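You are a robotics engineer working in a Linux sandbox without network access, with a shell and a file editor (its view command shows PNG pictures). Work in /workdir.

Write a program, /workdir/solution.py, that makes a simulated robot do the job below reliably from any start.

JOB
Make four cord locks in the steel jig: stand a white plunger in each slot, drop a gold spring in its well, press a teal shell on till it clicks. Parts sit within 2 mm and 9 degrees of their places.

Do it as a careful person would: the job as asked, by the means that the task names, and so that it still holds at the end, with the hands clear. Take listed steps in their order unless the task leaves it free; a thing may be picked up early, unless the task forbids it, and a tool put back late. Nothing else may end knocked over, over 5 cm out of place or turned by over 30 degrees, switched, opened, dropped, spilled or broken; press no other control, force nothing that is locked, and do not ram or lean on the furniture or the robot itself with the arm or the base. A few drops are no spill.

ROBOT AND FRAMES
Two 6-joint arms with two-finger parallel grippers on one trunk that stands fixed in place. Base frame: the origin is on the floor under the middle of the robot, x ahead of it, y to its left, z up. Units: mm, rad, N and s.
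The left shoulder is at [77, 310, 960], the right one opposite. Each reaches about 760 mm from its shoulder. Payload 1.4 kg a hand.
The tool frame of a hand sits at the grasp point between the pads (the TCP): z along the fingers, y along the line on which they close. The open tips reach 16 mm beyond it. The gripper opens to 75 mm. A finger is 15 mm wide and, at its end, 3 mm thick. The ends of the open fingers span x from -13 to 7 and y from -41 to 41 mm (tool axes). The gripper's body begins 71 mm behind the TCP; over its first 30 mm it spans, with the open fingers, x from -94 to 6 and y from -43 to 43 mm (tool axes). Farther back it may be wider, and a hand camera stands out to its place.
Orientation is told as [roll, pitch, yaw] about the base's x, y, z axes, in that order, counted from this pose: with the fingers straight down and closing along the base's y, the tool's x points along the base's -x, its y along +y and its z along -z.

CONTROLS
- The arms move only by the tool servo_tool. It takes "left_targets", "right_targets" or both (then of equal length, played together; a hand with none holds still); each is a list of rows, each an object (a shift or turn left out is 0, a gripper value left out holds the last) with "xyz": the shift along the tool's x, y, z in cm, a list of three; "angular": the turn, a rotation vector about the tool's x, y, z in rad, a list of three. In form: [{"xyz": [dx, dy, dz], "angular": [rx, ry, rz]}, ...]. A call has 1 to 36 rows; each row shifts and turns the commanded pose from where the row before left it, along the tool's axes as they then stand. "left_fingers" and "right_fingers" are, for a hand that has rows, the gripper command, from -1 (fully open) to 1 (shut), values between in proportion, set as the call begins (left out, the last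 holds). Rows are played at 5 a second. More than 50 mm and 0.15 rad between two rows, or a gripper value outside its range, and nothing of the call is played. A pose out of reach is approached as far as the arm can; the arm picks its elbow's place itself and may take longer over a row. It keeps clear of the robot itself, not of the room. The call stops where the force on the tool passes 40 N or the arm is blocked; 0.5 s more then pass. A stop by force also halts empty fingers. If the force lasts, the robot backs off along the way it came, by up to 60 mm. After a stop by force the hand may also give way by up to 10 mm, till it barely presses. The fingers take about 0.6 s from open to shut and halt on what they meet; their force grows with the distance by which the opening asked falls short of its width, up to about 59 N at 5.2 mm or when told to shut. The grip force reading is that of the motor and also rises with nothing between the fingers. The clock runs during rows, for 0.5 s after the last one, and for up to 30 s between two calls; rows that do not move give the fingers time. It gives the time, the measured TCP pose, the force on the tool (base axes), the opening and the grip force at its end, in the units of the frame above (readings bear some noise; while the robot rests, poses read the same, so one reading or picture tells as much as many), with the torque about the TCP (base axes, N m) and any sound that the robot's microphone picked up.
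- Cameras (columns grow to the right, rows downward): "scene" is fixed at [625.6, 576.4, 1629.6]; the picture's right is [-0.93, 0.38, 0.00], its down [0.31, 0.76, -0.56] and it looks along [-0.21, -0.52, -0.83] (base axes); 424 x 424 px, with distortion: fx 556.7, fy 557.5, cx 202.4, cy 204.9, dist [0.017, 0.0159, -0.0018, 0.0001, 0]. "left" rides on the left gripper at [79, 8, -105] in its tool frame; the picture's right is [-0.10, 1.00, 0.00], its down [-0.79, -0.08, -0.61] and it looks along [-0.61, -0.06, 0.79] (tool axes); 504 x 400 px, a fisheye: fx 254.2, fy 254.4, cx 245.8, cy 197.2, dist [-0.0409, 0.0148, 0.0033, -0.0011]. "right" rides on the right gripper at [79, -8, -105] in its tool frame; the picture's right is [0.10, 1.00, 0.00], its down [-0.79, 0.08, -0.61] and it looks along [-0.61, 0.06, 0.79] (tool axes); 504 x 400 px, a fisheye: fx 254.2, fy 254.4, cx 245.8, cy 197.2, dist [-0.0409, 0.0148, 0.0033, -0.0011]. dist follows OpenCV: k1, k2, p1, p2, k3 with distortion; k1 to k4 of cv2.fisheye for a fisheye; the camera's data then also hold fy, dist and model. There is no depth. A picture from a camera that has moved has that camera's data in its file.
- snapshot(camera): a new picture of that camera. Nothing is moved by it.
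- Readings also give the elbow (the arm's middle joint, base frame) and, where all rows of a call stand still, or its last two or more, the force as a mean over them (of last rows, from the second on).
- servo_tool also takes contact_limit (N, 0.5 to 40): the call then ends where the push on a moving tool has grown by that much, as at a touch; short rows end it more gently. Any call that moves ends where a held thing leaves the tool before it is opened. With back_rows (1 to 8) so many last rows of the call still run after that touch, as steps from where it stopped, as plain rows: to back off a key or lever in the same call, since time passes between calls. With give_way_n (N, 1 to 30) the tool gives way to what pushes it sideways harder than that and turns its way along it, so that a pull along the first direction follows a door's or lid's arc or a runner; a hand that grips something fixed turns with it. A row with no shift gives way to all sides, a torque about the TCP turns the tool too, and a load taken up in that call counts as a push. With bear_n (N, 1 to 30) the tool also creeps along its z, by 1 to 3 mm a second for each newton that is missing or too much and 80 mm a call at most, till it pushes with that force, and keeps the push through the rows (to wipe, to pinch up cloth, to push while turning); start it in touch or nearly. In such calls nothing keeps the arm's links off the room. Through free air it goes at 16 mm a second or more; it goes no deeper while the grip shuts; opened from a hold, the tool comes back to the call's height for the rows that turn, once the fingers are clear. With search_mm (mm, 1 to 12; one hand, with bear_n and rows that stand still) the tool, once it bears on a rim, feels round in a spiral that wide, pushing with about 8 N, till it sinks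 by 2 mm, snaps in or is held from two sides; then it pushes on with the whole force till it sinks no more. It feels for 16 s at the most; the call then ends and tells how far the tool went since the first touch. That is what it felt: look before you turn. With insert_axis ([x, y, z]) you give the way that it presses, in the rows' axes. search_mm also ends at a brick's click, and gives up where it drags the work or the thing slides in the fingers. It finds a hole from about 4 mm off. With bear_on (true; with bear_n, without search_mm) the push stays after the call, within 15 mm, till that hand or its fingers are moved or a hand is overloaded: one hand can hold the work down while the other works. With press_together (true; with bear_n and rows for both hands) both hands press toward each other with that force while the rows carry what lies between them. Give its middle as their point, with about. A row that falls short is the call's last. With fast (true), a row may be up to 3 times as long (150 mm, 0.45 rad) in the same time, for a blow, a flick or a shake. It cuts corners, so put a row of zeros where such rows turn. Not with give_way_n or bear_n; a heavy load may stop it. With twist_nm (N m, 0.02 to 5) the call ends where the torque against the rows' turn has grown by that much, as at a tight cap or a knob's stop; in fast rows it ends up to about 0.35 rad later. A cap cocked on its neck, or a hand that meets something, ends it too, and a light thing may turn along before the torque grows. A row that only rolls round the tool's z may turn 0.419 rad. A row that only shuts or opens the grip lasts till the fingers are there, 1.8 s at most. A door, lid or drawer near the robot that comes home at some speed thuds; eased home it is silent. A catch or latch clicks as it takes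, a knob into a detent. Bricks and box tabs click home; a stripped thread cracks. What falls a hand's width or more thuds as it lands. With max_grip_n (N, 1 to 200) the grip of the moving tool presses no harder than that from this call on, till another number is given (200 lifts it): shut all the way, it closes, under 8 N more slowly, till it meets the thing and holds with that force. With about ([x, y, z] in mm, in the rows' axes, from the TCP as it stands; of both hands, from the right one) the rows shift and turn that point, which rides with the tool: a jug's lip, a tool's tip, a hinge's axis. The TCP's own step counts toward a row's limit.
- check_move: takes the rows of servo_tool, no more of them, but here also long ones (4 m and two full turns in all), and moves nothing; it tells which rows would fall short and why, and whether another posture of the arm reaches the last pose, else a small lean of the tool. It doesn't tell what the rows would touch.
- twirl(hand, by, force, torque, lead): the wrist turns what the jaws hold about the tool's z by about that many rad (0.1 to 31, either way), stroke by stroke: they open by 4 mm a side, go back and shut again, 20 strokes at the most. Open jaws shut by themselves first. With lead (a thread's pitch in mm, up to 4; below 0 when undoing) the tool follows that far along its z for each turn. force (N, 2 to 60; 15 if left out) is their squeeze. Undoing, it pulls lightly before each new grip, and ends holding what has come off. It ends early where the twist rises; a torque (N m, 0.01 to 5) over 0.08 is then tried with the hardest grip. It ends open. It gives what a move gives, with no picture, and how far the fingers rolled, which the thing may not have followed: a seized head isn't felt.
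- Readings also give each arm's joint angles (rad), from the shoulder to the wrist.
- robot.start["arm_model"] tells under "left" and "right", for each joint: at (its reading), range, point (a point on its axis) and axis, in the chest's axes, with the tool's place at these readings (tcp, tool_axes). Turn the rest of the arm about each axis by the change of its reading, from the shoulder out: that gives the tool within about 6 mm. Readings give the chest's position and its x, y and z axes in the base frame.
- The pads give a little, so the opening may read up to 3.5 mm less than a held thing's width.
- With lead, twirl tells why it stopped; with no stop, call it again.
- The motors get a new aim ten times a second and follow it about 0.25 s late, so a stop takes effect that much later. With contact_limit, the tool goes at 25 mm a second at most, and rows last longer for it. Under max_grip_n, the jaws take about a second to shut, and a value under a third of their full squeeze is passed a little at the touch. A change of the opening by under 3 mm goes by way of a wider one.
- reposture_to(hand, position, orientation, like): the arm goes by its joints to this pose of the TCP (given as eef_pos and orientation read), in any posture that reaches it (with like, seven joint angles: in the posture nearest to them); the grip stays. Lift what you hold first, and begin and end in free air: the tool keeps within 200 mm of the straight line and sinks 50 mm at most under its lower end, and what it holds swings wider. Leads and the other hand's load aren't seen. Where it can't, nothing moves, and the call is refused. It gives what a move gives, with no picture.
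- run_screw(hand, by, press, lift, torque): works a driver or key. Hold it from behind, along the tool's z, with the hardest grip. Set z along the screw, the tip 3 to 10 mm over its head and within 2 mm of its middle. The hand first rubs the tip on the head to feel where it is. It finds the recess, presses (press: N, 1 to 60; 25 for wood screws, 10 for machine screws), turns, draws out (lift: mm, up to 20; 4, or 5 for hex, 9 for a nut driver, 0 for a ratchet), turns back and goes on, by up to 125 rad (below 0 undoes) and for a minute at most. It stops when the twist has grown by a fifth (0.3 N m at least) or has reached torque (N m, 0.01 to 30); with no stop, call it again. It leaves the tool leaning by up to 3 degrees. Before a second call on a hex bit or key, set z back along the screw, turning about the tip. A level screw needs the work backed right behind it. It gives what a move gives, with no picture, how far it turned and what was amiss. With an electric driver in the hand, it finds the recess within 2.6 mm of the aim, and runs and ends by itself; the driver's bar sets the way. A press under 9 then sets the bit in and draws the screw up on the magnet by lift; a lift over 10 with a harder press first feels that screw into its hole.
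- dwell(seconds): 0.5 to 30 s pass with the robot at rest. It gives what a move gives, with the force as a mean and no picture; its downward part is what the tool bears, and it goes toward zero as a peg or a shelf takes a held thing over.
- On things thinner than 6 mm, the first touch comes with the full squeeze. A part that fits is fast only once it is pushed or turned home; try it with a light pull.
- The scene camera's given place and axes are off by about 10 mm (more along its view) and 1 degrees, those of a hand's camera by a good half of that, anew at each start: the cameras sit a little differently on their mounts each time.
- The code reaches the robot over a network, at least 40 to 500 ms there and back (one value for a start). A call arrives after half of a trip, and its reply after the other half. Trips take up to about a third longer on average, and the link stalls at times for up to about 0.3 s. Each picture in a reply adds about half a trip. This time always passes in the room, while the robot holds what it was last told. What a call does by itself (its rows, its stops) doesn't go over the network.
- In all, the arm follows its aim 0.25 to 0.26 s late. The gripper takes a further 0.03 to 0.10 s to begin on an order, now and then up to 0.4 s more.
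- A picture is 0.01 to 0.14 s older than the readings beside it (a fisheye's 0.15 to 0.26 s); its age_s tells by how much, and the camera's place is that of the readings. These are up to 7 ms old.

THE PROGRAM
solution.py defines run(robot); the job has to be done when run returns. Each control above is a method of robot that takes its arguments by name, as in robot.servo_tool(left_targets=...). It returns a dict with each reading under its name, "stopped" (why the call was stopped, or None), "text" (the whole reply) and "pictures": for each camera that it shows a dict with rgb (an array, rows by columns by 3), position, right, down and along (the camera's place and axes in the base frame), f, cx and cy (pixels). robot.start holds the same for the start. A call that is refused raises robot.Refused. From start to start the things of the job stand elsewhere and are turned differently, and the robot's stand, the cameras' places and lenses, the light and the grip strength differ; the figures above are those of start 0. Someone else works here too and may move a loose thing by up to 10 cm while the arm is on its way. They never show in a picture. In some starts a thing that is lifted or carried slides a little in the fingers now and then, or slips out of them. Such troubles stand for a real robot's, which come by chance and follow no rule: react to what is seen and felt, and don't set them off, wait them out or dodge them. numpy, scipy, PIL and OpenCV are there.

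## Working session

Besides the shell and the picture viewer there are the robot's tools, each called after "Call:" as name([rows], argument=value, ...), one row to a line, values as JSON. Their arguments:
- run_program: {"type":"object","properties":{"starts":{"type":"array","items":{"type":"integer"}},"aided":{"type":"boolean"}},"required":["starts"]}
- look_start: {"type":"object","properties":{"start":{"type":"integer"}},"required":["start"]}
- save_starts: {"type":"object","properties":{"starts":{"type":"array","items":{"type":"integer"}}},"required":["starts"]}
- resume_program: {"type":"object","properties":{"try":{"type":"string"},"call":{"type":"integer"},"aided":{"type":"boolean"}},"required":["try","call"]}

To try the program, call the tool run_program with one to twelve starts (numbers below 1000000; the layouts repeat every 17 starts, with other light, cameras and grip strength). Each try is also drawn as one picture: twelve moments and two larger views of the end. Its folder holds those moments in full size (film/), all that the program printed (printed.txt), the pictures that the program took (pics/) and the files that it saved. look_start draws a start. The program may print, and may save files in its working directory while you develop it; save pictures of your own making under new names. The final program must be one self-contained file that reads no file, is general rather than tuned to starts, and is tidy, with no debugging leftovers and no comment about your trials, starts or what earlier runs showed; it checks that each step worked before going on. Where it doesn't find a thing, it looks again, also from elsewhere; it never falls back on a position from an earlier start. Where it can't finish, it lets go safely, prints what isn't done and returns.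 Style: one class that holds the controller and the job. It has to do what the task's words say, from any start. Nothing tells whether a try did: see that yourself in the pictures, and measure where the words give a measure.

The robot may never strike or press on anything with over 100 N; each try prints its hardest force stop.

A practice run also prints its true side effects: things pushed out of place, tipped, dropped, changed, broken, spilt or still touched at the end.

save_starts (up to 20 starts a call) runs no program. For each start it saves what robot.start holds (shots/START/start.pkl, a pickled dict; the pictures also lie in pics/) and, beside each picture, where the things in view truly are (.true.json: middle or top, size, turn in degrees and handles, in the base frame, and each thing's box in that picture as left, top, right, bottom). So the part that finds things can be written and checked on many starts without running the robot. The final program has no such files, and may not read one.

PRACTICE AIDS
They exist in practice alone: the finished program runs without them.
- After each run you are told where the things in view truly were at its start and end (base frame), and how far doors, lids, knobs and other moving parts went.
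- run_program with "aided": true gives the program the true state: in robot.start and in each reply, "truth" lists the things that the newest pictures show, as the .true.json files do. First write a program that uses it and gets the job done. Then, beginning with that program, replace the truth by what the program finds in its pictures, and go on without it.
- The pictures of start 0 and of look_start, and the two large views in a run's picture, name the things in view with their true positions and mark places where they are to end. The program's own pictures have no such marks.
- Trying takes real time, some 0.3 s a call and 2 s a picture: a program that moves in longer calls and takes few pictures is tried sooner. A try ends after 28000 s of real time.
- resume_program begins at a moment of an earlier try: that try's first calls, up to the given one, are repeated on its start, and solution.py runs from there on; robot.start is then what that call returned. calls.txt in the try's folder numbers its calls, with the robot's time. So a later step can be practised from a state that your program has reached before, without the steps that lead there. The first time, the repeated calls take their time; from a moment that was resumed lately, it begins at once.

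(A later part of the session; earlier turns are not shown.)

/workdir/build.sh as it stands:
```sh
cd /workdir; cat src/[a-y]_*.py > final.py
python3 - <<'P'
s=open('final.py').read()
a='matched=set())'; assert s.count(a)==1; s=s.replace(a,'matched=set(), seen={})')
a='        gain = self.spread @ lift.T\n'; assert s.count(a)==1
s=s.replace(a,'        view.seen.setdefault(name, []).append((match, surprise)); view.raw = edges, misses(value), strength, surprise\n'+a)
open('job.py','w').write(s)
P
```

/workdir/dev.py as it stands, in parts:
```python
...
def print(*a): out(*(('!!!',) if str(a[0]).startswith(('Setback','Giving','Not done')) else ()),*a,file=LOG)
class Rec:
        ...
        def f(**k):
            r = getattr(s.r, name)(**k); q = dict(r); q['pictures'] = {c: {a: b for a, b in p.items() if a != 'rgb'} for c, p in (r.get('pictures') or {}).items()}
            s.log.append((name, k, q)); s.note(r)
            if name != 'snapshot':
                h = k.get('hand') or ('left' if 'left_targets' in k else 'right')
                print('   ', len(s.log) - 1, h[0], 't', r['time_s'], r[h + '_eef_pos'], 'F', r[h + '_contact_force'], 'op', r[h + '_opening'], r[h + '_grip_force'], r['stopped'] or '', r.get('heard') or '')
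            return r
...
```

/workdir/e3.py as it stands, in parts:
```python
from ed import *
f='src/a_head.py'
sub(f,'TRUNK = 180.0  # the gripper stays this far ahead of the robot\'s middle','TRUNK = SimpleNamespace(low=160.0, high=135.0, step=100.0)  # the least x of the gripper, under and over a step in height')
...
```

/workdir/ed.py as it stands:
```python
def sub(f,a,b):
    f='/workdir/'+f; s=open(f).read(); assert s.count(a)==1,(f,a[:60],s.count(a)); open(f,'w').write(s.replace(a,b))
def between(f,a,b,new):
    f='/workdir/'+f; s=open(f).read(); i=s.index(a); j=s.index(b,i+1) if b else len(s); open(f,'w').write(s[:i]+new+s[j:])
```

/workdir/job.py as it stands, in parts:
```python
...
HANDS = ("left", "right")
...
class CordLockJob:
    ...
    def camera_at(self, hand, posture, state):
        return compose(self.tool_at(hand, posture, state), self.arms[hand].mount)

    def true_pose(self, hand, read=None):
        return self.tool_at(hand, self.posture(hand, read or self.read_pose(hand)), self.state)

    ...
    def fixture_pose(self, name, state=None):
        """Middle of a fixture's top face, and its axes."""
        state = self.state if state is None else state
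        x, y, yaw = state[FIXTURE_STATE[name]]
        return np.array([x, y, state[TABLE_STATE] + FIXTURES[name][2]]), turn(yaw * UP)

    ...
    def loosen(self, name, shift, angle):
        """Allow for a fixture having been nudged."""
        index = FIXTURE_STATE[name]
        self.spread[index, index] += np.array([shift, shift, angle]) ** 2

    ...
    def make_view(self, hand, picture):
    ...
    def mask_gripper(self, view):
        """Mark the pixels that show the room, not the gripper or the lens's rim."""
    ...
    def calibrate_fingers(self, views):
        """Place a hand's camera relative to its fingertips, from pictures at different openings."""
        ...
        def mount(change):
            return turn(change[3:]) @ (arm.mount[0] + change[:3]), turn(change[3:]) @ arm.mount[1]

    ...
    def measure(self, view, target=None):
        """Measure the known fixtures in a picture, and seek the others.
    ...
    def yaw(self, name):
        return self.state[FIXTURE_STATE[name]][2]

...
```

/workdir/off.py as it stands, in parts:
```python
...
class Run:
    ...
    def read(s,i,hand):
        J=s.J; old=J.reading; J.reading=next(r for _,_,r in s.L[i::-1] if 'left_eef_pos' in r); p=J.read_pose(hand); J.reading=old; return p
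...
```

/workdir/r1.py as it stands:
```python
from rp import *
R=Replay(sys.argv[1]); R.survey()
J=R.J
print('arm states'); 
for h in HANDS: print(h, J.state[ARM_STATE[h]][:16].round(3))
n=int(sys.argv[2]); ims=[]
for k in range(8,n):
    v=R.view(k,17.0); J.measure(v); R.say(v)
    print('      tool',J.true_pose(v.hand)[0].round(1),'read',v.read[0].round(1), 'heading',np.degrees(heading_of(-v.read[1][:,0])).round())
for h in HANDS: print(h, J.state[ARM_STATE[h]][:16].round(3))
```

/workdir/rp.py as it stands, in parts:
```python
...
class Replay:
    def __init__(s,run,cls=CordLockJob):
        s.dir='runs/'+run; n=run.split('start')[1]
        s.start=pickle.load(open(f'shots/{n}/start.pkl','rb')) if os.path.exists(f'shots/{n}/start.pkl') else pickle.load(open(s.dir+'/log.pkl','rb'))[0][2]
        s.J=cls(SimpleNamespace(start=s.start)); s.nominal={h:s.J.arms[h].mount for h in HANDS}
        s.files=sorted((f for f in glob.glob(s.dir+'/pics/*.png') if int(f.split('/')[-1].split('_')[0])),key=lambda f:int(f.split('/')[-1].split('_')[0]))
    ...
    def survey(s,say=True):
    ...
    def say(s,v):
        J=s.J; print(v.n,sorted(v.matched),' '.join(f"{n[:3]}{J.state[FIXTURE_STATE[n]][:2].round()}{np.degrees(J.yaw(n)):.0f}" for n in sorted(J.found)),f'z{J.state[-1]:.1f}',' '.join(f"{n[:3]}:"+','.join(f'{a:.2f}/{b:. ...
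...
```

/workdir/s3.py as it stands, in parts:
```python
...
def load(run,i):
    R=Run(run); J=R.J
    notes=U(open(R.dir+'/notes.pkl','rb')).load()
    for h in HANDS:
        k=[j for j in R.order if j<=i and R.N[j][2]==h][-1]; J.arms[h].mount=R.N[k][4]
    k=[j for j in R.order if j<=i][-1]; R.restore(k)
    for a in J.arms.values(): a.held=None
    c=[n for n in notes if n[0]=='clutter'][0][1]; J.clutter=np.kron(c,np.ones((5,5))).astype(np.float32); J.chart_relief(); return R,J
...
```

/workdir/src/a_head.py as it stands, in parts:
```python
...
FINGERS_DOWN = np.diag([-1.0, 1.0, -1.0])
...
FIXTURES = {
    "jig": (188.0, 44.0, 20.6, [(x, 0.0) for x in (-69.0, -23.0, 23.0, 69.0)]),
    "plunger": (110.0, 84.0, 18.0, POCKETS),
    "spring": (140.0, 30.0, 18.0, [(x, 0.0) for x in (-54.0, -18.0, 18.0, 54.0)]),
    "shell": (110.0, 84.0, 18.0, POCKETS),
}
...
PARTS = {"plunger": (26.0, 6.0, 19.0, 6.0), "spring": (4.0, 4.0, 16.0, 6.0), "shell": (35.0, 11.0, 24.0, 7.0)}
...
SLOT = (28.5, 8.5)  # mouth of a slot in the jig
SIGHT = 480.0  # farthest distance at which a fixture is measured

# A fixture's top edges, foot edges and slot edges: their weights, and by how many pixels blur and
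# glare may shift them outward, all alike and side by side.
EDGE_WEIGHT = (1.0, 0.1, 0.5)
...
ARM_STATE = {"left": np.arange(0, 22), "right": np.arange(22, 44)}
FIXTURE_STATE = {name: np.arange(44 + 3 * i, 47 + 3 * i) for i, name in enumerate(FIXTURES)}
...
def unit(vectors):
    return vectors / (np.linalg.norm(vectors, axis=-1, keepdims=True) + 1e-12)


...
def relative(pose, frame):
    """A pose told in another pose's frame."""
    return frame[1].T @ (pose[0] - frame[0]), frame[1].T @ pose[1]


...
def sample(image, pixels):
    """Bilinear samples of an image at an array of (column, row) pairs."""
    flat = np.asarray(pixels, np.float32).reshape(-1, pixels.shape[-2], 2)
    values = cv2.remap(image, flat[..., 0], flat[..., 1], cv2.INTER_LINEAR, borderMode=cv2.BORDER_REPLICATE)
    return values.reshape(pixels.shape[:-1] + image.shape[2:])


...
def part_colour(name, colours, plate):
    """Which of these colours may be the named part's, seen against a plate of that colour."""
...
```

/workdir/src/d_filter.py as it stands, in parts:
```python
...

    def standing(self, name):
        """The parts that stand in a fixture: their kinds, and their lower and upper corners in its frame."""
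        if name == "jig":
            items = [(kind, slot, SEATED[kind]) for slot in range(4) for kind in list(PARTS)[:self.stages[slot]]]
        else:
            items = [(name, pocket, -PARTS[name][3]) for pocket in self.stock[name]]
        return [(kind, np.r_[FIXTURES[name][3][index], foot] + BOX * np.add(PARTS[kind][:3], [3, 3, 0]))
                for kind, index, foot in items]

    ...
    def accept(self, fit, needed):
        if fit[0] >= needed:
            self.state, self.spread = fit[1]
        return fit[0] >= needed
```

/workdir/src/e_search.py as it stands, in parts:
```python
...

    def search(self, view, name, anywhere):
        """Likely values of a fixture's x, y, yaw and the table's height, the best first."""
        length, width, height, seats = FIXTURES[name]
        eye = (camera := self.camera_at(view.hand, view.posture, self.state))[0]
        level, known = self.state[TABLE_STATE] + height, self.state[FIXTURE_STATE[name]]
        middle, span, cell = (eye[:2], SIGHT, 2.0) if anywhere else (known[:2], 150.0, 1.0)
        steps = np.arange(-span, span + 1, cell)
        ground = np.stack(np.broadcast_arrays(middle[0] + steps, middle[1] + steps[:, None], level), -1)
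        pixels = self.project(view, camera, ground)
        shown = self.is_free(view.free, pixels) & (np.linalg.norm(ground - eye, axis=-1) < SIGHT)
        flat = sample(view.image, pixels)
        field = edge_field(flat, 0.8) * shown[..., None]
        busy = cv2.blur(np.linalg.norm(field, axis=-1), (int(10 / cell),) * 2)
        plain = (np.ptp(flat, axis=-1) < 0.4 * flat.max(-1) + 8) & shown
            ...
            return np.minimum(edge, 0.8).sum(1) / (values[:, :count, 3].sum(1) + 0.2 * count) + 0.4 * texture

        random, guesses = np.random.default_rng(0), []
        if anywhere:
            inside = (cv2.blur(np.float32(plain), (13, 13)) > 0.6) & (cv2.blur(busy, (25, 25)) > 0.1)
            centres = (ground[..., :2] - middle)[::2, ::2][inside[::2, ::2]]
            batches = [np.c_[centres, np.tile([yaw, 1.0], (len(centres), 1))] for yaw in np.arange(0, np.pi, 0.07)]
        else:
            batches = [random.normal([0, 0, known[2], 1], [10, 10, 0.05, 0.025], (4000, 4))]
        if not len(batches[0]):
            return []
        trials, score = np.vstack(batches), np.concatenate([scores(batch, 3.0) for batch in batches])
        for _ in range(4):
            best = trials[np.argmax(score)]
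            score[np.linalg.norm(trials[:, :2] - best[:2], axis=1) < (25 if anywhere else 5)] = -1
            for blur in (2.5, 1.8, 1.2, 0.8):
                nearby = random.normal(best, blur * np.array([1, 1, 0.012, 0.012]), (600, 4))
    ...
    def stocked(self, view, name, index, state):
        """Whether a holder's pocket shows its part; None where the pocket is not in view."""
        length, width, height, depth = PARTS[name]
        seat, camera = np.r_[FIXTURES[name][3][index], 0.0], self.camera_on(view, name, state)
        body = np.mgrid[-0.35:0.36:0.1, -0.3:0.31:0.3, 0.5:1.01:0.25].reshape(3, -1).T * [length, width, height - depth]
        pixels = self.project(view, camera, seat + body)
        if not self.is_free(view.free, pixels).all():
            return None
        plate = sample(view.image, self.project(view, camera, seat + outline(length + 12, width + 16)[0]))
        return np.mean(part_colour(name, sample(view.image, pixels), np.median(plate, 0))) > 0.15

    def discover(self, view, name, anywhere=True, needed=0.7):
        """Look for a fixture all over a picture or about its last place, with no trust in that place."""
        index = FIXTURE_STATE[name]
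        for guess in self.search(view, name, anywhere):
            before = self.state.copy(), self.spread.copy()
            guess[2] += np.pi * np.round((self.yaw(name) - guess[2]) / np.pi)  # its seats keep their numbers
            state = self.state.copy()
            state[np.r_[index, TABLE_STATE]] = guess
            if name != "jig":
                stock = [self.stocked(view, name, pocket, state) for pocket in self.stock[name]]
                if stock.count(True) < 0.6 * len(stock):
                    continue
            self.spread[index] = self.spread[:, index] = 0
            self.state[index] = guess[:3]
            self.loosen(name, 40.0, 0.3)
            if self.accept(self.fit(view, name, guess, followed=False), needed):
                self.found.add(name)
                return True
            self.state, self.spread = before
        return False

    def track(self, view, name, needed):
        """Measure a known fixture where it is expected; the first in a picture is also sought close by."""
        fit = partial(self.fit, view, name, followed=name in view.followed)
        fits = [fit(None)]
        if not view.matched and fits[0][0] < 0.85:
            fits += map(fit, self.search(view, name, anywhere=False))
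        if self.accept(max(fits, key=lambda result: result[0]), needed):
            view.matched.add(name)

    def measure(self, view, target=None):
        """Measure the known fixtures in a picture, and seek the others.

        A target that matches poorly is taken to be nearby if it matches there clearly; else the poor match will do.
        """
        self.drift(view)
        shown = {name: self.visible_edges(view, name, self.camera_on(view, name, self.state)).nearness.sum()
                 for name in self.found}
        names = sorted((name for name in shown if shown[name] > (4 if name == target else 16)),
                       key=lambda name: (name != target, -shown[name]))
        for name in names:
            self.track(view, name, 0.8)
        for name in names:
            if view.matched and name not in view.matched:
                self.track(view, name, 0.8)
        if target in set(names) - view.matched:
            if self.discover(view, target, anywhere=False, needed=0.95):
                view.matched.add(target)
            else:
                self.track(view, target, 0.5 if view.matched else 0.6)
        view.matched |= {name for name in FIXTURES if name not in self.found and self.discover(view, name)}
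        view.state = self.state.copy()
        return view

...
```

```bash
cd /workdir; python3 - <<'E'
from ed import *
sub('rp.py',"        s.J=cls(","        for h in HANDS: s.start['pictures'][h]['rgb']=cv2.imread(s.dir+f'/pics/000_{h}.png')[...,::-1]\n        s.J=cls(")
E
python3 r1.py 029_start1020 22 | grep -v tool
```

```text
calib True [ 3.89  0.59 -7.22]
startleft []  z740.0 
004_left ['spring'] spr[573. 131.]90 z739.8 spr:0.83/0.6
006_left ['plunger', 'shell', 'spring'] plu[500. 304.]-58 she[ 519. -111.]-90 spr[571. 132.]87 z742.9 spr:0.61/0.8,0.87/1.1 plu:0.98/1.7 she:0.96/0.7
009_left ['plunger', 'spring'] plu[499. 305.]-58 she[ 516. -111.]-90 spr[569. 132.]87 z742.0 spr:0.92/1.2 plu:0.95/0.7
011_left ['shell'] plu[499. 304.]-58 she[ 517. -112.]-90 spr[569. 130.]87 z742.1 she:0.95/1.4
calib True [ 5.82  2.06 -7.26]
startright ['jig'] jig[ 587. -145.]88 plu[499. 304.]-58 she[ 517. -112.]-90 spr[569. 130.]87 z742.0 jig:0.87/0.6
015_right ['shell'] jig[ 604. -133.]88 plu[499. 303.]-58 she[ 517. -113.]-90 spr[569. 130.]86 z741.4 jig:0.24/0.2,0.70/1.0 she:0.62/0.5,0.93/1.4
018_right ['jig', 'shell'] jig[ 607. -124.]89 plu[500. 307.]-58 she[ 521. -109.]-89 spr[571. 134.]87 z742.5 she:0.93/0.8 jig:0.93/1.7
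020_right ['jig', 'shell'] jig[ 605. -121.]88 plu[500. 309.]-58 she[ 520. -107.]-90 spr[571. 136.]87 z742.8 jig:0.91/1.7 she:0.96/0.9
023_right [] jig[ 605. -121.]88 plu[500. 309.]-58 she[ 520. -107.]-90 spr[571. 136.]87 z742.8 
arm states
left [ 0.91  0.98  0.04 -0.01 -0.01  0.   -0.01 -0.01 -0.   -0.01  0.01 -0.04  0.   -0.   -0.    0.  ]
right [ 0.46  0.29 -0.11 -0.   -0.   -0.    0.01 -0.01 -0.01 -0.04 -0.02 -0.01  0.   -0.01  0.   -0.  ]
027_left ['plunger'] jig[ 606. -122.]88 plu[501. 308.]-58 she[ 520. -108.]-90 spr[572. 135.]87 z742.9 plu:0.99/1.0
030_left ['plunger'] jig[ 606. -123.]88 plu[501. 309.]-58 she[ 520. -108.]-90 spr[572. 135.]87 z741.7 plu:0.99/1.5
037_left ['plunger'] jig[ 606. -122.]88 plu[501. 309.]-58 she[ 520. -108.]-90 spr[572. 135.]87 z741.5 plu:0.99/1.1
042_left ['plunger'] jig[ 606. -122.]88 plu[501. 309.]-58 she[ 520. -108.]-90 spr[572. 135.]87 z741.4 plu:0.99/0.8
047_left ['plunger'] jig[ 605. -122.]88 plu[501. 309.]-58 she[ 520. -108.]-90 spr[572. 135.]87 z741.4 plu:0.97/1.6
052_left ['jig', 'spring'] jig[ 607. -120.]88 plu[500. 309.]-58 she[ 520. -106.]-90 spr[571. 136.]87 z741.5 spr:0.97/0.5 jig:0.95/1.7
069_left ['jig', 'spring'] jig[ 606. -119.]88 plu[499. 309.]-58 she[ 520. -105.]-90 spr[570. 136.]87 z741.2 spr:0.94/0.7 jig:0.84/1.1 she:0.30/0.3,0.30/0.3
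074_left ['spring'] jig[ 606. -119.]88 plu[499. 309.]-58 she[ 520. -105.]-90 spr[570. 136.]87 z740.8 spr:0.93/2.0
079_left ['jig', 'plunger', 'shell'] jig[ 607. -117.]88 plu[499. 310.]-58 she[ 519. -104.]-90 spr[570. 138.]87 z740.8 jig:0.93/1.4 plu:0.96/0.7 she:0.97/1.9 spr:0.72/0.4,0.72/0.4
084_left ['jig', 'shell', 'spring'] jig[ 606. -117.]88 plu[498. 310.]-58 she[ 519. -104.]-90 spr[570. 138.]87 z740.7 spr:0.89/0.7 jig:0.87/0.7 she:0.88/0.8 plu:0.20/0.2,0.20/0.2
091_right ['jig', 'plunger', 'shell', 'spring'] jig[ 607. -115.]88 plu[499. 311.]-58 she[ 520. -103.]-89 spr[571. 139.]87 z741.4 jig:0.94/0.7 spr:0.95/0.9 plu:0.83/1.0 she:0.97/0.7
093_right ['jig', 'shell', 'spring'] jig[ 607. -115.]88 plu[499. 311.]-58 she[ 520. -103.]-90 spr[571. 139.]87 z740.5 jig:0.96/1.1 plu:0.78/0.8,0.78/0.8 spr:0.86/0.5 she:0.96/0.5
099_right ['jig', 'plunger', 'shell', 'spring'] jig[ 607. -115.]88 plu[499. 312.]-58 she[ 520. -103.]-90 spr[571. 139.]87 z740.3 jig:0.92/0.7 plu:0.83/1.0 she:0.95/0.3 spr:0.82/0.6
104_right ['jig', 'plunger', 'shell'] jig[ 607. -115.]88 plu[499. 312.]-58 she[ 520. -103.]-90 spr[571. 139.]87 z740.1 jig:0.87/1.3 plu:0.82/0.6 spr:0.79/0.7,0.79/0.7 she:0.94/0.5
left [ 1.08  0.05 -0.3  -0.01 -0.    0.   -0.02 -0.02 -0.01 -0.04  0.01 -0.04  0.    0.   -0.    0.  ]
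right [ 0.89 -0.73 -1.15 -0.01 -0.01 -0.    0.02 -0.01 -0.01 -0.07 -0.02 -0.01  0.   -0.    0.   -0.  ]
```

```bash
cd /workdir; cat > r3.py <<'E'
from rp import *
import io,contextlib
cv2.setNumThreads(1)
class RP(Replay):
    def view(s,k,opening=12.0):
        v=Replay.view(s,k,opening); r=s.J.reading; h=v.hand
        r[h+'_eef_pos']=np.round(r[h+'_eef_pos']+s.rng.normal(0,0.05,3),1); r[h+'_orientation']=np.round(r[h+'_orientation']+s.rng.normal(0,0.0001,3),3); r[h+'_opening']=opening+s.rng.normal(0,0.15)
        n=v.n; f=s.files[k]; p=json.load(open(f[:-4]+'.json')); p['rgb']=cv2.imread(f)[...,::-1]; v=s.J.make_view(h,p); v.n=n; return v
for seed in map(int,sys.argv[1:]):
    R=RP('029_start1020'); R.rng=np.random.default_rng(seed); buf=io.StringIO()
    with contextlib.redirect_stdout(buf):
        R.survey(); J=R.J
        for k in range(8,20):
            n=int(R.files[k].split('/')[-1][:3]); op={69:70,74:70,79:70,84:70,91:37,93:37,99:37,104:0,42:4.5,47:4.5,52:4.5}.get(n,17)
            if n==47: J.stock['plunger'].pop(0)
            v=R.view(k,op); pre=J.true_pose(v.hand)[0]; J.measure(v,'plunger' if n<50 else None); R.say(v); print('      pre',pre,'post',J.true_pose(v.hand)[0])
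    open(f'/tmp/r3_{seed}.txt','w').write(buf.getvalue()); print(seed,*buf.getvalue().splitlines()[-4:-2],sep='\n')
E
export OMP_NUM_THREADS=1 OPENBLAS_NUM_THREADS=1; (python3 r3.py 1 2 3 4 > /tmp/a.txt & python3 r3.py 5 6 7 8 > /tmp/b.txt; wait); cat /tmp/a.txt /tmp/b.txt | cut -c1-230
```

```text
1
091_right ['shell'] jig[ 597. -152.]87 plu[499. 304.]-59 she[ 519. -130.]87 spr[568. 130.]86 z742.2 jig:0.42/0.8,0.54/1.0 spr:0.19/2.1,0.19/2.1 plu:0.25/0.9,0.00/1.0 she:0.78/0.9,0.72/6.5
      pre [466.97 100.36 874.48] post [468.61  96.82 879.41]
2
091_right ['jig', 'plunger', 'shell', 'spring'] jig[ 608. -115.]88 plu[499. 312.]-58 she[ 520. -103.]-89 spr[571. 139.]87 z740.9 jig:0.94/0.7 spr:0.95/1.0 plu:0.84/1.0 she:0.97/0.7
      pre [458.72 112.05 877.2 ] post [456.25 113.65 878.04]
3
091_right ['shell'] jig[ 594. -155.]86 plu[500. 300.]-59 she[ 509. -116.]89 spr[567. 126.]85 z739.5 jig:0.52/1.5,0.31/2.3 spr:0.19/2.4,0.19/2.4 plu:0.22/0.7,0.00/0.9 she:0.81/1.8,0.76/1.7
      pre [466.13 100.05 869.69] post [464.79 104.11 874.71]
4
091_right ['shell'] jig[ 594. -156.]86 plu[499. 300.]-59 she[ 516. -132.]87 spr[567. 126.]85 z740.3 jig:0.60/1.4,0.29/2.3 spr:0.19/2.4,0.19/2.4 plu:0.22/0.7,0.00/1.1 she:0.58/0.9,0.73/5.7
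      pre [466.56 100.16 870.65] post [468.4   94.45 879.24]
5
091_right ['shell'] jig[ 594. -155.]86 plu[499. 300.]-59 she[ 515. -132.]87 spr[567. 126.]85 z741.7 jig:0.56/1.3,0.24/2.3 spr:0.19/2.3,0.19/2.3 plu:0.25/0.6,0.00/1.0 she:0.53/1.0,0.71/5.7
      pre [466.89  99.4  870.33] post [468.17  94.24 879.34]
6
091_right ['jig', 'plunger', 'shell', 'spring'] jig[ 608. -115.]88 plu[499. 312.]-58 she[ 520. -103.]-89 spr[571. 139.]87 z741.1 jig:0.94/0.7 spr:0.95/1.0 plu:0.84/1.0 she:0.97/0.7
      pre [458.98 111.98 877.42] post [456.25 113.69 878.28]
7
091_right ['jig', 'plunger', 'shell', 'spring'] jig[ 607. -115.]88 plu[499. 311.]-58 she[ 520. -103.]-89 spr[571. 139.]87 z741.3 jig:0.94/0.7 spr:0.95/1.0 plu:0.84/1.0 she:0.97/0.7
      pre [458.35 112.21 877.12] post [455.92 113.63 878.53]
8
091_right ['shell'] jig[ 594. -155.]86 plu[499. 301.]-59 she[ 515. -132.]87 spr[567. 126.]85 z740.2 jig:0.58/1.4,0.29/2.2 spr:0.19/2.3,0.19/2.3 plu:0.22/0.7,0.00/1.4 she:0.53/0.8,0.71/5.6
      pre [466.08 100.48 869.92] post [468.17  94.72 878.71]
```

```bash
cd /workdir; grep -v pre /tmp/r3_1.txt | cut -c1-200; echo; grep -v pre /tmp/r3_3.txt | cut -c1-200
```

```text
calib True [ 3.87  0.56 -7.32]
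startleft []  z740.0 
004_left ['spring'] spr[574. 131.]90 z739.8 spr:0.83/0.6
006_left ['plunger', 'spring'] plu[501. 302.]-58 spr[572. 131.]86 z743.2 spr:0.61/0.8,0.87/1.2 plu:0.98/1.7 she:0.56/0.6
009_left ['plunger', 'spring'] plu[499. 304.]-58 spr[569. 130.]86 z742.1 spr:0.92/1.2 plu:0.95/0.7
011_left [] plu[499. 304.]-58 spr[569. 130.]86 z742.1 
calib True [ 5.66  2.05 -7.06]
startright ['jig'] jig[ 588. -145.]88 plu[499. 304.]-58 spr[569. 130.]86 z742.0 jig:0.87/0.6
015_right [] jig[ 588. -145.]88 plu[499. 304.]-58 spr[569. 130.]86 z742.0 jig:0.24/0.2,0.70/1.1
018_right ['jig', 'shell'] jig[ 594. -150.]88 plu[499. 304.]-58 she[ 514. -130.]89 spr[569. 130.]86 z744.5 jig:0.90/1.8 she:0.73/0.4
020_right ['shell'] jig[ 594. -149.]86 plu[499. 304.]-58 she[ 515. -128.]87 spr[569. 130.]86 z744.6 jig:0.69/1.1,0.79/1.5 she:0.96/1.3
023_right [] jig[ 594. -149.]86 plu[499. 304.]-58 she[ 515. -128.]87 spr[569. 130.]86 z744.6 
027_left ['plunger'] jig[ 594. -149.]86 plu[499. 303.]-58 she[ 515. -128.]87 spr[569. 129.]86 z744.8 plu:0.99/0.9
030_left ['plunger'] jig[ 594. -149.]86 plu[500. 303.]-59 she[ 515. -128.]87 spr[570. 128.]86 z743.4 plu:0.99/1.5
037_left ['plunger'] jig[ 594. -149.]86 plu[500. 303.]-59 she[ 515. -128.]87 spr[570. 128.]86 z743.2 plu:0.99/1.1
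042_left ['plunger'] jig[ 594. -149.]86 plu[500. 302.]-59 she[ 515. -128.]87 spr[570. 128.]86 z743.3 plu:0.99/0.8
047_left ['plunger'] jig[ 594. -149.]86 plu[500. 303.]-59 she[ 515. -128.]87 spr[570. 128.]86 z743.2 plu:0.99/1.7
052_left ['spring'] jig[ 595. -149.]86 plu[500. 303.]-59 she[ 515. -128.]87 spr[569. 129.]86 z742.6 spr:0.97/0.6 jig:0.74/0.8,0.74/0.8
069_left ['jig', 'spring'] jig[ 596. -154.]87 plu[499. 302.]-59 she[ 517. -132.]87 spr[567. 128.]86 z742.0 spr:0.94/0.7 jig:0.84/1.5
074_left ['spring'] jig[ 596. -154.]87 plu[499. 302.]-59 she[ 517. -132.]87 spr[567. 128.]86 z741.6 spr:0.96/1.9
079_left ['plunger', 'spring'] jig[ 596. -154.]87 plu[499. 302.]-59 she[ 517. -132.]87 spr[568. 128.]86 z741.3 jig:0.73/1.3,0.71/1.4 plu:0.96/0.8 spr:0.94/0.6 she:0.43/0.8,0.43/0.8
084_left ['spring'] jig[ 596. -154.]87 plu[499. 302.]-59 she[ 517. -132.]87 spr[568. 128.]86 z741.2 spr:0.97/0.7 jig:0.34/0.5,0.34/0.5 she:0.49/1.3,0.49/1.3
091_right ['shell'] jig[ 597. -152.]87 plu[499. 304.]-59 she[ 519. -130.]87 spr[568. 130.]86 z742.2 jig:0.42/0.8,0.54/1.0 spr:0.19/2.1,0.19/2.1 plu:0.25/0.9,0.00/1.0 she:0.78/0.9,0.72/6.5
093_right ['shell'] jig[ 598. -152.]87 plu[499. 304.]-59 she[ 519. -129.]87 spr[568. 130.]86 z741.7 plu:0.36/1.0,0.28/1.4 jig:0.67/1.8,0.67/1.8 spr:0.00/1.8,0.00/1.8 she:0.87/1.6

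calib True [ 2.48  3.45 -4.45]
startleft []  z740.0 
004_left ['spring'] spr[571. 126.]89 z739.7 spr:0.83/0.7
006_left ['plunger', 'spring'] plu[506. 301.]-59 spr[574. 128.]86 z742.4 spr:0.87/0.8 plu:0.98/1.6 she:0.60/0.7
009_left ['plunger', 'spring'] plu[500. 303.]-59 spr[569. 129.]86 z741.1 spr:0.92/1.6 plu:0.95/0.4
011_left [] plu[500. 303.]-59 spr[569. 129.]86 z741.1 
calib True [ 5.77  2.07 -7.21]
startright ['jig'] jig[ 577. -146.]88 plu[500. 303.]-59 spr[569. 129.]86 z741.0 jig:0.87/0.3
015_right [] jig[ 577. -146.]88 plu[500. 303.]-59 spr[569. 129.]86 z741.0 jig:0.21/0.5,0.70/1.2
018_right ['jig'] jig[ 589. -152.]88 plu[500. 303.]-59 spr[569. 129.]86 z742.8 jig:0.90/1.8 she:0.69/0.5
020_right ['jig'] jig[ 593. -150.]86 plu[500. 303.]-59 spr[569. 129.]86 z743.6 jig:0.69/1.3,0.91/1.8 she:0.63/1.2
023_right [] jig[ 593. -150.]86 plu[500. 303.]-59 spr[569. 129.]86 z743.6 
027_left ['plunger'] jig[ 593. -150.]86 plu[500. 301.]-59 spr[569. 127.]86 z743.9 plu:0.99/1.3
030_left ['plunger'] jig[ 593. -150.]86 plu[501. 301.]-59 spr[570. 126.]86 z742.3 plu:0.99/1.6
037_left ['plunger'] jig[ 593. -150.]86 plu[501. 301.]-59 spr[570. 126.]86 z742.1 plu:0.99/1.1
042_left ['plunger'] jig[ 593. -150.]86 plu[501. 300.]-59 spr[570. 126.]86 z742.0 plu:0.99/0.8
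047_left ['plunger'] jig[ 593. -150.]86 plu[500. 300.]-59 spr[569. 126.]86 z741.9 plu:0.99/1.6
052_left ['spring'] jig[ 593. -150.]86 plu[500. 301.]-59 spr[568. 126.]86 z741.2 spr:0.97/0.7 jig:0.74/0.8,0.74/0.8
069_left ['jig', 'spring'] jig[ 595. -156.]86 plu[500. 301.]-59 spr[567. 126.]85 z740.4 spr:0.94/0.7 jig:0.85/1.7
074_left ['spring'] jig[ 595. -155.]86 plu[499. 300.]-59 spr[567. 126.]85 z740.0 spr:0.96/2.1
079_left ['plunger', 'shell', 'spring'] jig[ 595. -155.]86 plu[499. 301.]-59 she[ 511. -115.]89 spr[567. 126.]85 z739.8 jig:0.73/1.5,0.68/1.6 plu:0.96/0.8 spr:0.94/0.7 she:0.97/0.8
084_left ['shell', 'spring'] jig[ 595. -155.]86 plu[499. 301.]-59 she[ 510. -115.]89 spr[567. 127.]85 z739.6 spr:0.97/1.0 jig:0.36/0.6,0.36/0.6 she:0.88/0.6
091_right ['shell'] jig[ 594. -155.]86 plu[500. 300.]-59 she[ 509. -116.]89 spr[567. 126.]85 z739.5 jig:0.52/1.5,0.31/2.3 spr:0.19/2.4,0.19/2.4 plu:0.22/0.7,0.00/0.9 she:0.81/1.8,0.76/1.7
093_right ['shell'] jig[ 594. -154.]86 plu[500. 300.]-59 she[ 509. -115.]89 spr[567. 126.]85 z739.0 plu:0.15/1.2,0.17/1.1 jig:0.71/1.2,0.73/1.2 spr:0.00/1.8,0.00/1.8 she:0.88/1.1
```

```bash
cd /workdir; for d in runs/025_* runs/029_*; do echo -n "$d $(tail -1 $d/calls.txt | cut -d' ' -f1-2) S$(grep -c Setback $d/printed.txt); "; done; echo
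python3 - <<'E'
from ed import *
sub('src/a_head.py','''SIGHT = 480.0  # farthest distance at which a fixture is measured
''','''SIGHT = 480.0  # farthest distance at which a fixture is measured
DOUBT = 8.0  # from this spread of a fixture's place on, its edges may be taken for one another
MATCH = SimpleNamespace(fair=0.7, good=0.8, clear=0.88, sure=0.95)  # shares of a fixture's edges that are found
''')
sub('src/d_filter.py','''    def standing(self, name):''','''    def doubt(self, view, name):
        """The spread of a fixture's place as the camera sees it."""
        def place(state):
            return relative(self.fixture_pose(name, state), self.camera_at(view.hand, view.posture, state))[0]

        index = np.r_[ARM_STATE[view.hand], FIXTURE_STATE[name]]
        slopes = (np.array([place(self.state + h) for h in 1e-4 * np.eye(len(self.state))[index]]) - place(self.state)) / 1e-4
        return np.sqrt(np.linalg.eigvalsh(slopes.T @ self.spread[np.ix_(index, index)] @ slopes)[-1])

    def standing(self, name):''')
f='src/e_search.py'
sub(f,'''    def search(self, view, name, anywhere):
        """Likely values of a fixture's x, y, yaw and the table's height, the best first."""
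''','''    def search(self, view, name, anywhere, scatter=10.0):
        """Likely values of a fixture's x, y, yaw and the table's height, the best first; anywhere, or about its place."""
''')
sub(f,"(known[:2], 150.0, 1.0)","(known[:2], 130.0 + 2 * round(scatter), 1.0)")
sub(f,"batches = [random.normal([0, 0, known[2], 1], [10, 10, 0.05, 0.025], (4000, 4))]",
"batches = random.normal([0, 0, known[2], 1], [scatter, scatter, 0.05, 0.025], (round(scatter ** 2 / 100), 4000, 4))")
sub(f,'''        return np.mean(part_colour(name, sample(view.image, pixels), np.median(plate, 0))) > 0.15
''','''        shares = {kind: np.mean(part_colour(kind, sample(view.image, pixels), np.median(plate, 0))) for kind in PARTS}
        return shares[name] > 0.15 and (name == "shell" or shares["shell"] < 0.15)  # the sheen of a shell passes for white
''')
sub(f,"anywhere=True, needed=0.7):","anywhere=True, needed=MATCH.fair):")
sub(f,'''            if self.accept(self.fit(view, name, guess, followed=False), needed):
                self.found.add(name)
                return True
''','''            if self.accept(fit := self.fit(view, name, guess, followed=False), needed):
                if fit[0] < MATCH.clear:  # it only tells where to look
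                    self.loosen(name, 1.5 * DOUBT, 0.05)
                self.found = {name} | {other for other in self.found
                                       if np.linalg.norm(self.fixture_pose(other)[0][:2] - guess[:2]) > 35}
                return True
''')
sub(f,'''        """Measure a known fixture where it is expected; the first in a picture is also sought close by."""
        fit = partial(self.fit, view, name, followed=name in view.followed)
        fits = [fit(None)]
        if not view.matched and fits[0][0] < 0.85:
            fits += map(fit, self.search(view, name, anywhere=False))
''','''        """Measure a known fixture where it is expected; also seek it close by if it is in doubt or the first in a picture."""
        doubt = self.doubt(view, name)
        fit = partial(self.fit, view, name, followed=name in view.followed and doubt < DOUBT)
        fits = [fit(None)]
        if doubt > DOUBT:
            fits += map(fit, self.search(view, name, anywhere=False, scatter=np.clip(doubt, 10.0, 20.0)))
            needed += MATCH.clear - MATCH.good
        elif not view.matched and fits[0][0] < 0.85:
            fits += map(fit, self.search(view, name, anywhere=False))
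''')
s=open(f).read(); s=s.replace("self.track(view, name, 0.8)","self.track(view, name, MATCH.good)").replace("needed=0.95","needed=MATCH.sure"); open(f,'w').write(s)
E
sh build.sh
cat > r4.py <<'E'
from off import *
import io,contextlib,os
cv2.setNumThreads(1)
S0=pickle.load(open('shots/0/start.pkl','rb'))
NAME={'jig':'steel jig','plunger':'plunger holder','spring':'spring holder','shell':'shell holder'}
def truth(n):
    T={}
    for f in glob.glob(f'shots/{n%17}/**/*.true.json',recursive=True):
        t=json.load(open(f)); t=t if isinstance(t,list) else t.get('things',t)
        for x in t: T[x['name']]=np.array(x.get('centre') or x.get('middle'))[:2]
    return {k:T[v] for k,v in NAME.items() if v in T}
class RP:
    def __init__(s,run,seed=0,cls=CordLockJob):
        s.dir='runs/'+run; s.n=int(run.split('start')[1]); s.J=cls(SimpleNamespace(start=S0)); s.nominal={h:s.J.arms[h].mount for h in HANDS}; s.rng=np.random.default_rng(seed)
        s.files=sorted((f for f in glob.glob(s.dir+'/pics/*.png') if int(f.split('/')[-1].split('_')[0])),key=lambda f:int(f.split('/')[-1].split('_')[0])); s.log=[]
    def view(s,f,opening=12.0):
        hand='left' if 'left' in f.split('/')[-1] else 'right'; p=json.load(open(f[:-4]+'.json')); p['rgb']=cv2.imread(f)[...,::-1]
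        C=Rotation.from_matrix(np.array([p[k] for k in ('right','down','along')]).T).as_matrix(); A=C@s.nominal[hand][1].T
        r=dict(s.J.reading); r[hand+'_eef_pos']=np.round(np.array(p['position'])-A@s.nominal[hand][0]+s.rng.normal(0,0.05,3),1); r[hand+'_orientation']=np.round(Rotation.from_matrix(A@FINGERS_DOWN).as_euler('xyz')+s.rng.normal(0,1e-4,3),3); r[hand+'_opening']=opening+s.rng.normal(0,0.1)
        s.J.reading=r; v=s.J.make_view(hand,p); v.n=f.split('/')[-1][:-4]; return v
    def survey(s):
        J=s.J; starts={h:s.view(s.dir+f'/pics/000_{h}.png',75.) for h in HANDS}
        for i,h in enumerate(HANDS):
            views=[starts[h]]+[s.view(s.files[4*i+k]) for k in range(4)]
            ok=J.calibrate_fingers(views[:2]) or J.calibrate_fingers(views[2:]); s.log.append(f'calib {ok} {J.arms[h].mount[0]-s.nominal[h][0]}')
            for v in views: J.mask_gripper(v); J.overviews.append(J.measure(v)); s.say(v)
    def say(s,v):
        J=s.J; s.log.append(' '.join([v.n,''.join(n[:3]+',' for n in sorted(v.matched)),' '.join(f"{n[:3]}{J.state[FIXTURE_STATE[n]][:2].round()}{np.degrees(J.yaw(n)):.0f}" for n in sorted(J.found)),f'z{J.state[-1]:.1f}',' '.join(f"{n[:3]}:"+','.join(f'{a:.2f}/{b:.1f}' for a,b in sorted(m)[::-1][:2]) for n,m in v.seen.items())]))
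    def errors(s):
        J=s.J; T=truth(s.n); out=[]; names=[n for n in FIXTURES if n in J.found and n in T]
        for i,a in enumerate(names):
            for b in names[i+1:]:
                ia,ib=FIXTURE_STATE[a][:2],FIXTURE_STATE[b][:2]; d=J.state[ia]-J.state[ib]; g=np.zeros(len(J.state)); g[ia]=unit(d); g[ib]=-unit(d)
                e=np.linalg.norm(d)-np.linalg.norm(T[a]-T[b]); sd=np.sqrt(g@J.spread@g); out.append(f"{a[:2]}-{b[:2]} {e:.0f}/{sd:.0f}"+('!!' if abs(e)>3+2.5*sd else ''))
        return ' '.join(out)+' missing '+str(set(FIXTURES)-J.found or '')
if __name__=='__main__':
    for a in sys.argv[1:]:
        run,seed,more=(a.split(':')+['0','0'])[:3] if a.count(':')!=1 else a.split(':')+['0']; t0=time.time(); R=RP(run,int(seed)); R.survey(); J=R.J; e=R.errors()
        for f in R.files[8:8+int(more)]:
            n=int(f.split('/')[-1][:3]); op={69:70,74:70,79:70,84:70,91:37,93:37,99:37,104:0,42:4.5,47:4.5,52:4.5}.get(n,17)
            if n==47: J.stock['plunger'].pop(0)
            R.say(J.measure(R.view(f,op),'plunger' if n<50 else None))
        open(f'/tmp/r4_{run}_{seed}.txt','w').write('\n'.join(R.log)+'\n'); print(a,e,'| '+R.errors() if int(more) else '',f'{time.time()-t0:.0f}s',flush=True)
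E
export OMP_NUM_THREADS=1 OPENBLAS_NUM_THREADS=1; (python3 r4.py 029_start1020:{1,3,4}:12 029_start1012 > /tmp/a.txt 2>&1 & python3 r4.py 029_start1020:{5,8,2}:12 029_start1013 > /tmp/b.txt 2>&1; wait); cat /tmp/a.txt /tmp/b.txt | cut -c1-260
```

```text
runs/025_start1000 637 812.3 S0; runs/025_start1001 517 659.9 S0; runs/025_start1002 525 613.6 S0; runs/025_start1003 681 981.8 S0; runs/025_start1004 514 696.1 S0; runs/025_start1005 517 617.2 S0; runs/025_start1006 518 557.6 S0; runs/025_start1007 771 1086.3 S1; runs/025_start1008 536 663.1 S0; runs/025_start1009 627 685.0 S0; runs/025_start1010 518 520.7 S0; runs/025_start1011 558 584.8 S0; runs/029_start1012 1122 2467.7 S10; runs/029_start1013 1385 2868.9 S18; runs/029_start1014 621 675.1 S1; runs/029_start1015 527 654.4 S0; runs/029_start1016 732 861.7 S2; runs/029_start1017 686 1001.5 S0; runs/029_start1018 532 664.0 S0; runs/029_start1019 540 625.2 S0; runs/029_start1020 4496 8167.7 S93; runs/029_start1021 522 619.7 S0; runs/029_start1022 536 697.0 S0; runs/029_start1023 526 599.7 S0; 
029_start1020:1:12 ji-pl 2/4 ji-sp -0/4 ji-sh -1/1 pl-sp 2/1 pl-sh 1/4 sp-sh -1/4 missing  | ji-pl 2/1 ji-sp 0/1 ji-sh 0/0 pl-sp 1/1 pl-sh 2/1 sp-sh 1/1 missing  9s
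029_start1020:3:12 ji-pl 2/4 ji-sp -0/4 ji-sh -1/1 pl-sp 2/1 pl-sh 1/4 sp-sh -1/4 missing  | ji-pl 2/1 ji-sp 0/1 ji-sh 0/0 pl-sp 1/1 pl-sh 2/1 sp-sh 1/1 missing  10s
029_start1020:4:12 ji-pl 7/5 ji-sp 7/5 ji-sh -12/3!! pl-sp 2/1 pl-sh 2/4 sp-sh -0/4 missing  | ji-pl 2/1 ji-sp 0/1 ji-sh 0/1 pl-sp 1/1 pl-sh 2/1 sp-sh 1/1 missing  11s
029_start1012 ji-pl -1/0 ji-sp -0/0 ji-sh -0/0 pl-sp -1/0 pl-sh -1/1 sp-sh -0/0 missing   4s
029_start1020:5:12 ji-pl 1/4 ji-sp -1/4 ji-sh -1/1 pl-sp 2/1 pl-sh 0/4 sp-sh -1/4 missing  | ji-pl 1/1 ji-sp 0/1 ji-sh 0/0 pl-sp 1/1 pl-sh 2/1 sp-sh 1/1 missing  10s
029_start1020:8:12 ji-pl 7/5 ji-sp 7/5 ji-sh -12/3!! pl-sp 2/1 pl-sh 2/4 sp-sh -0/4 missing  | ji-pl 2/1 ji-sp 0/1 ji-sh 0/1 pl-sp 1/1 pl-sh 2/1 sp-sh 1/1 missing  11s
029_start1020:2:12 ji-pl 1/4 ji-sp -0/4 ji-sh -1/1 pl-sp 2/1 pl-sh 1/4 sp-sh -1/4 missing  | ji-pl 2/1 ji-sp 0/1 ji-sh 0/0 pl-sp 1/1 pl-sh 2/1 sp-sh 1/1 missing  9s
029_start1013 ji-sp -1/0 ji-sh 1/0 sp-sh 1/0 missing   4s
```

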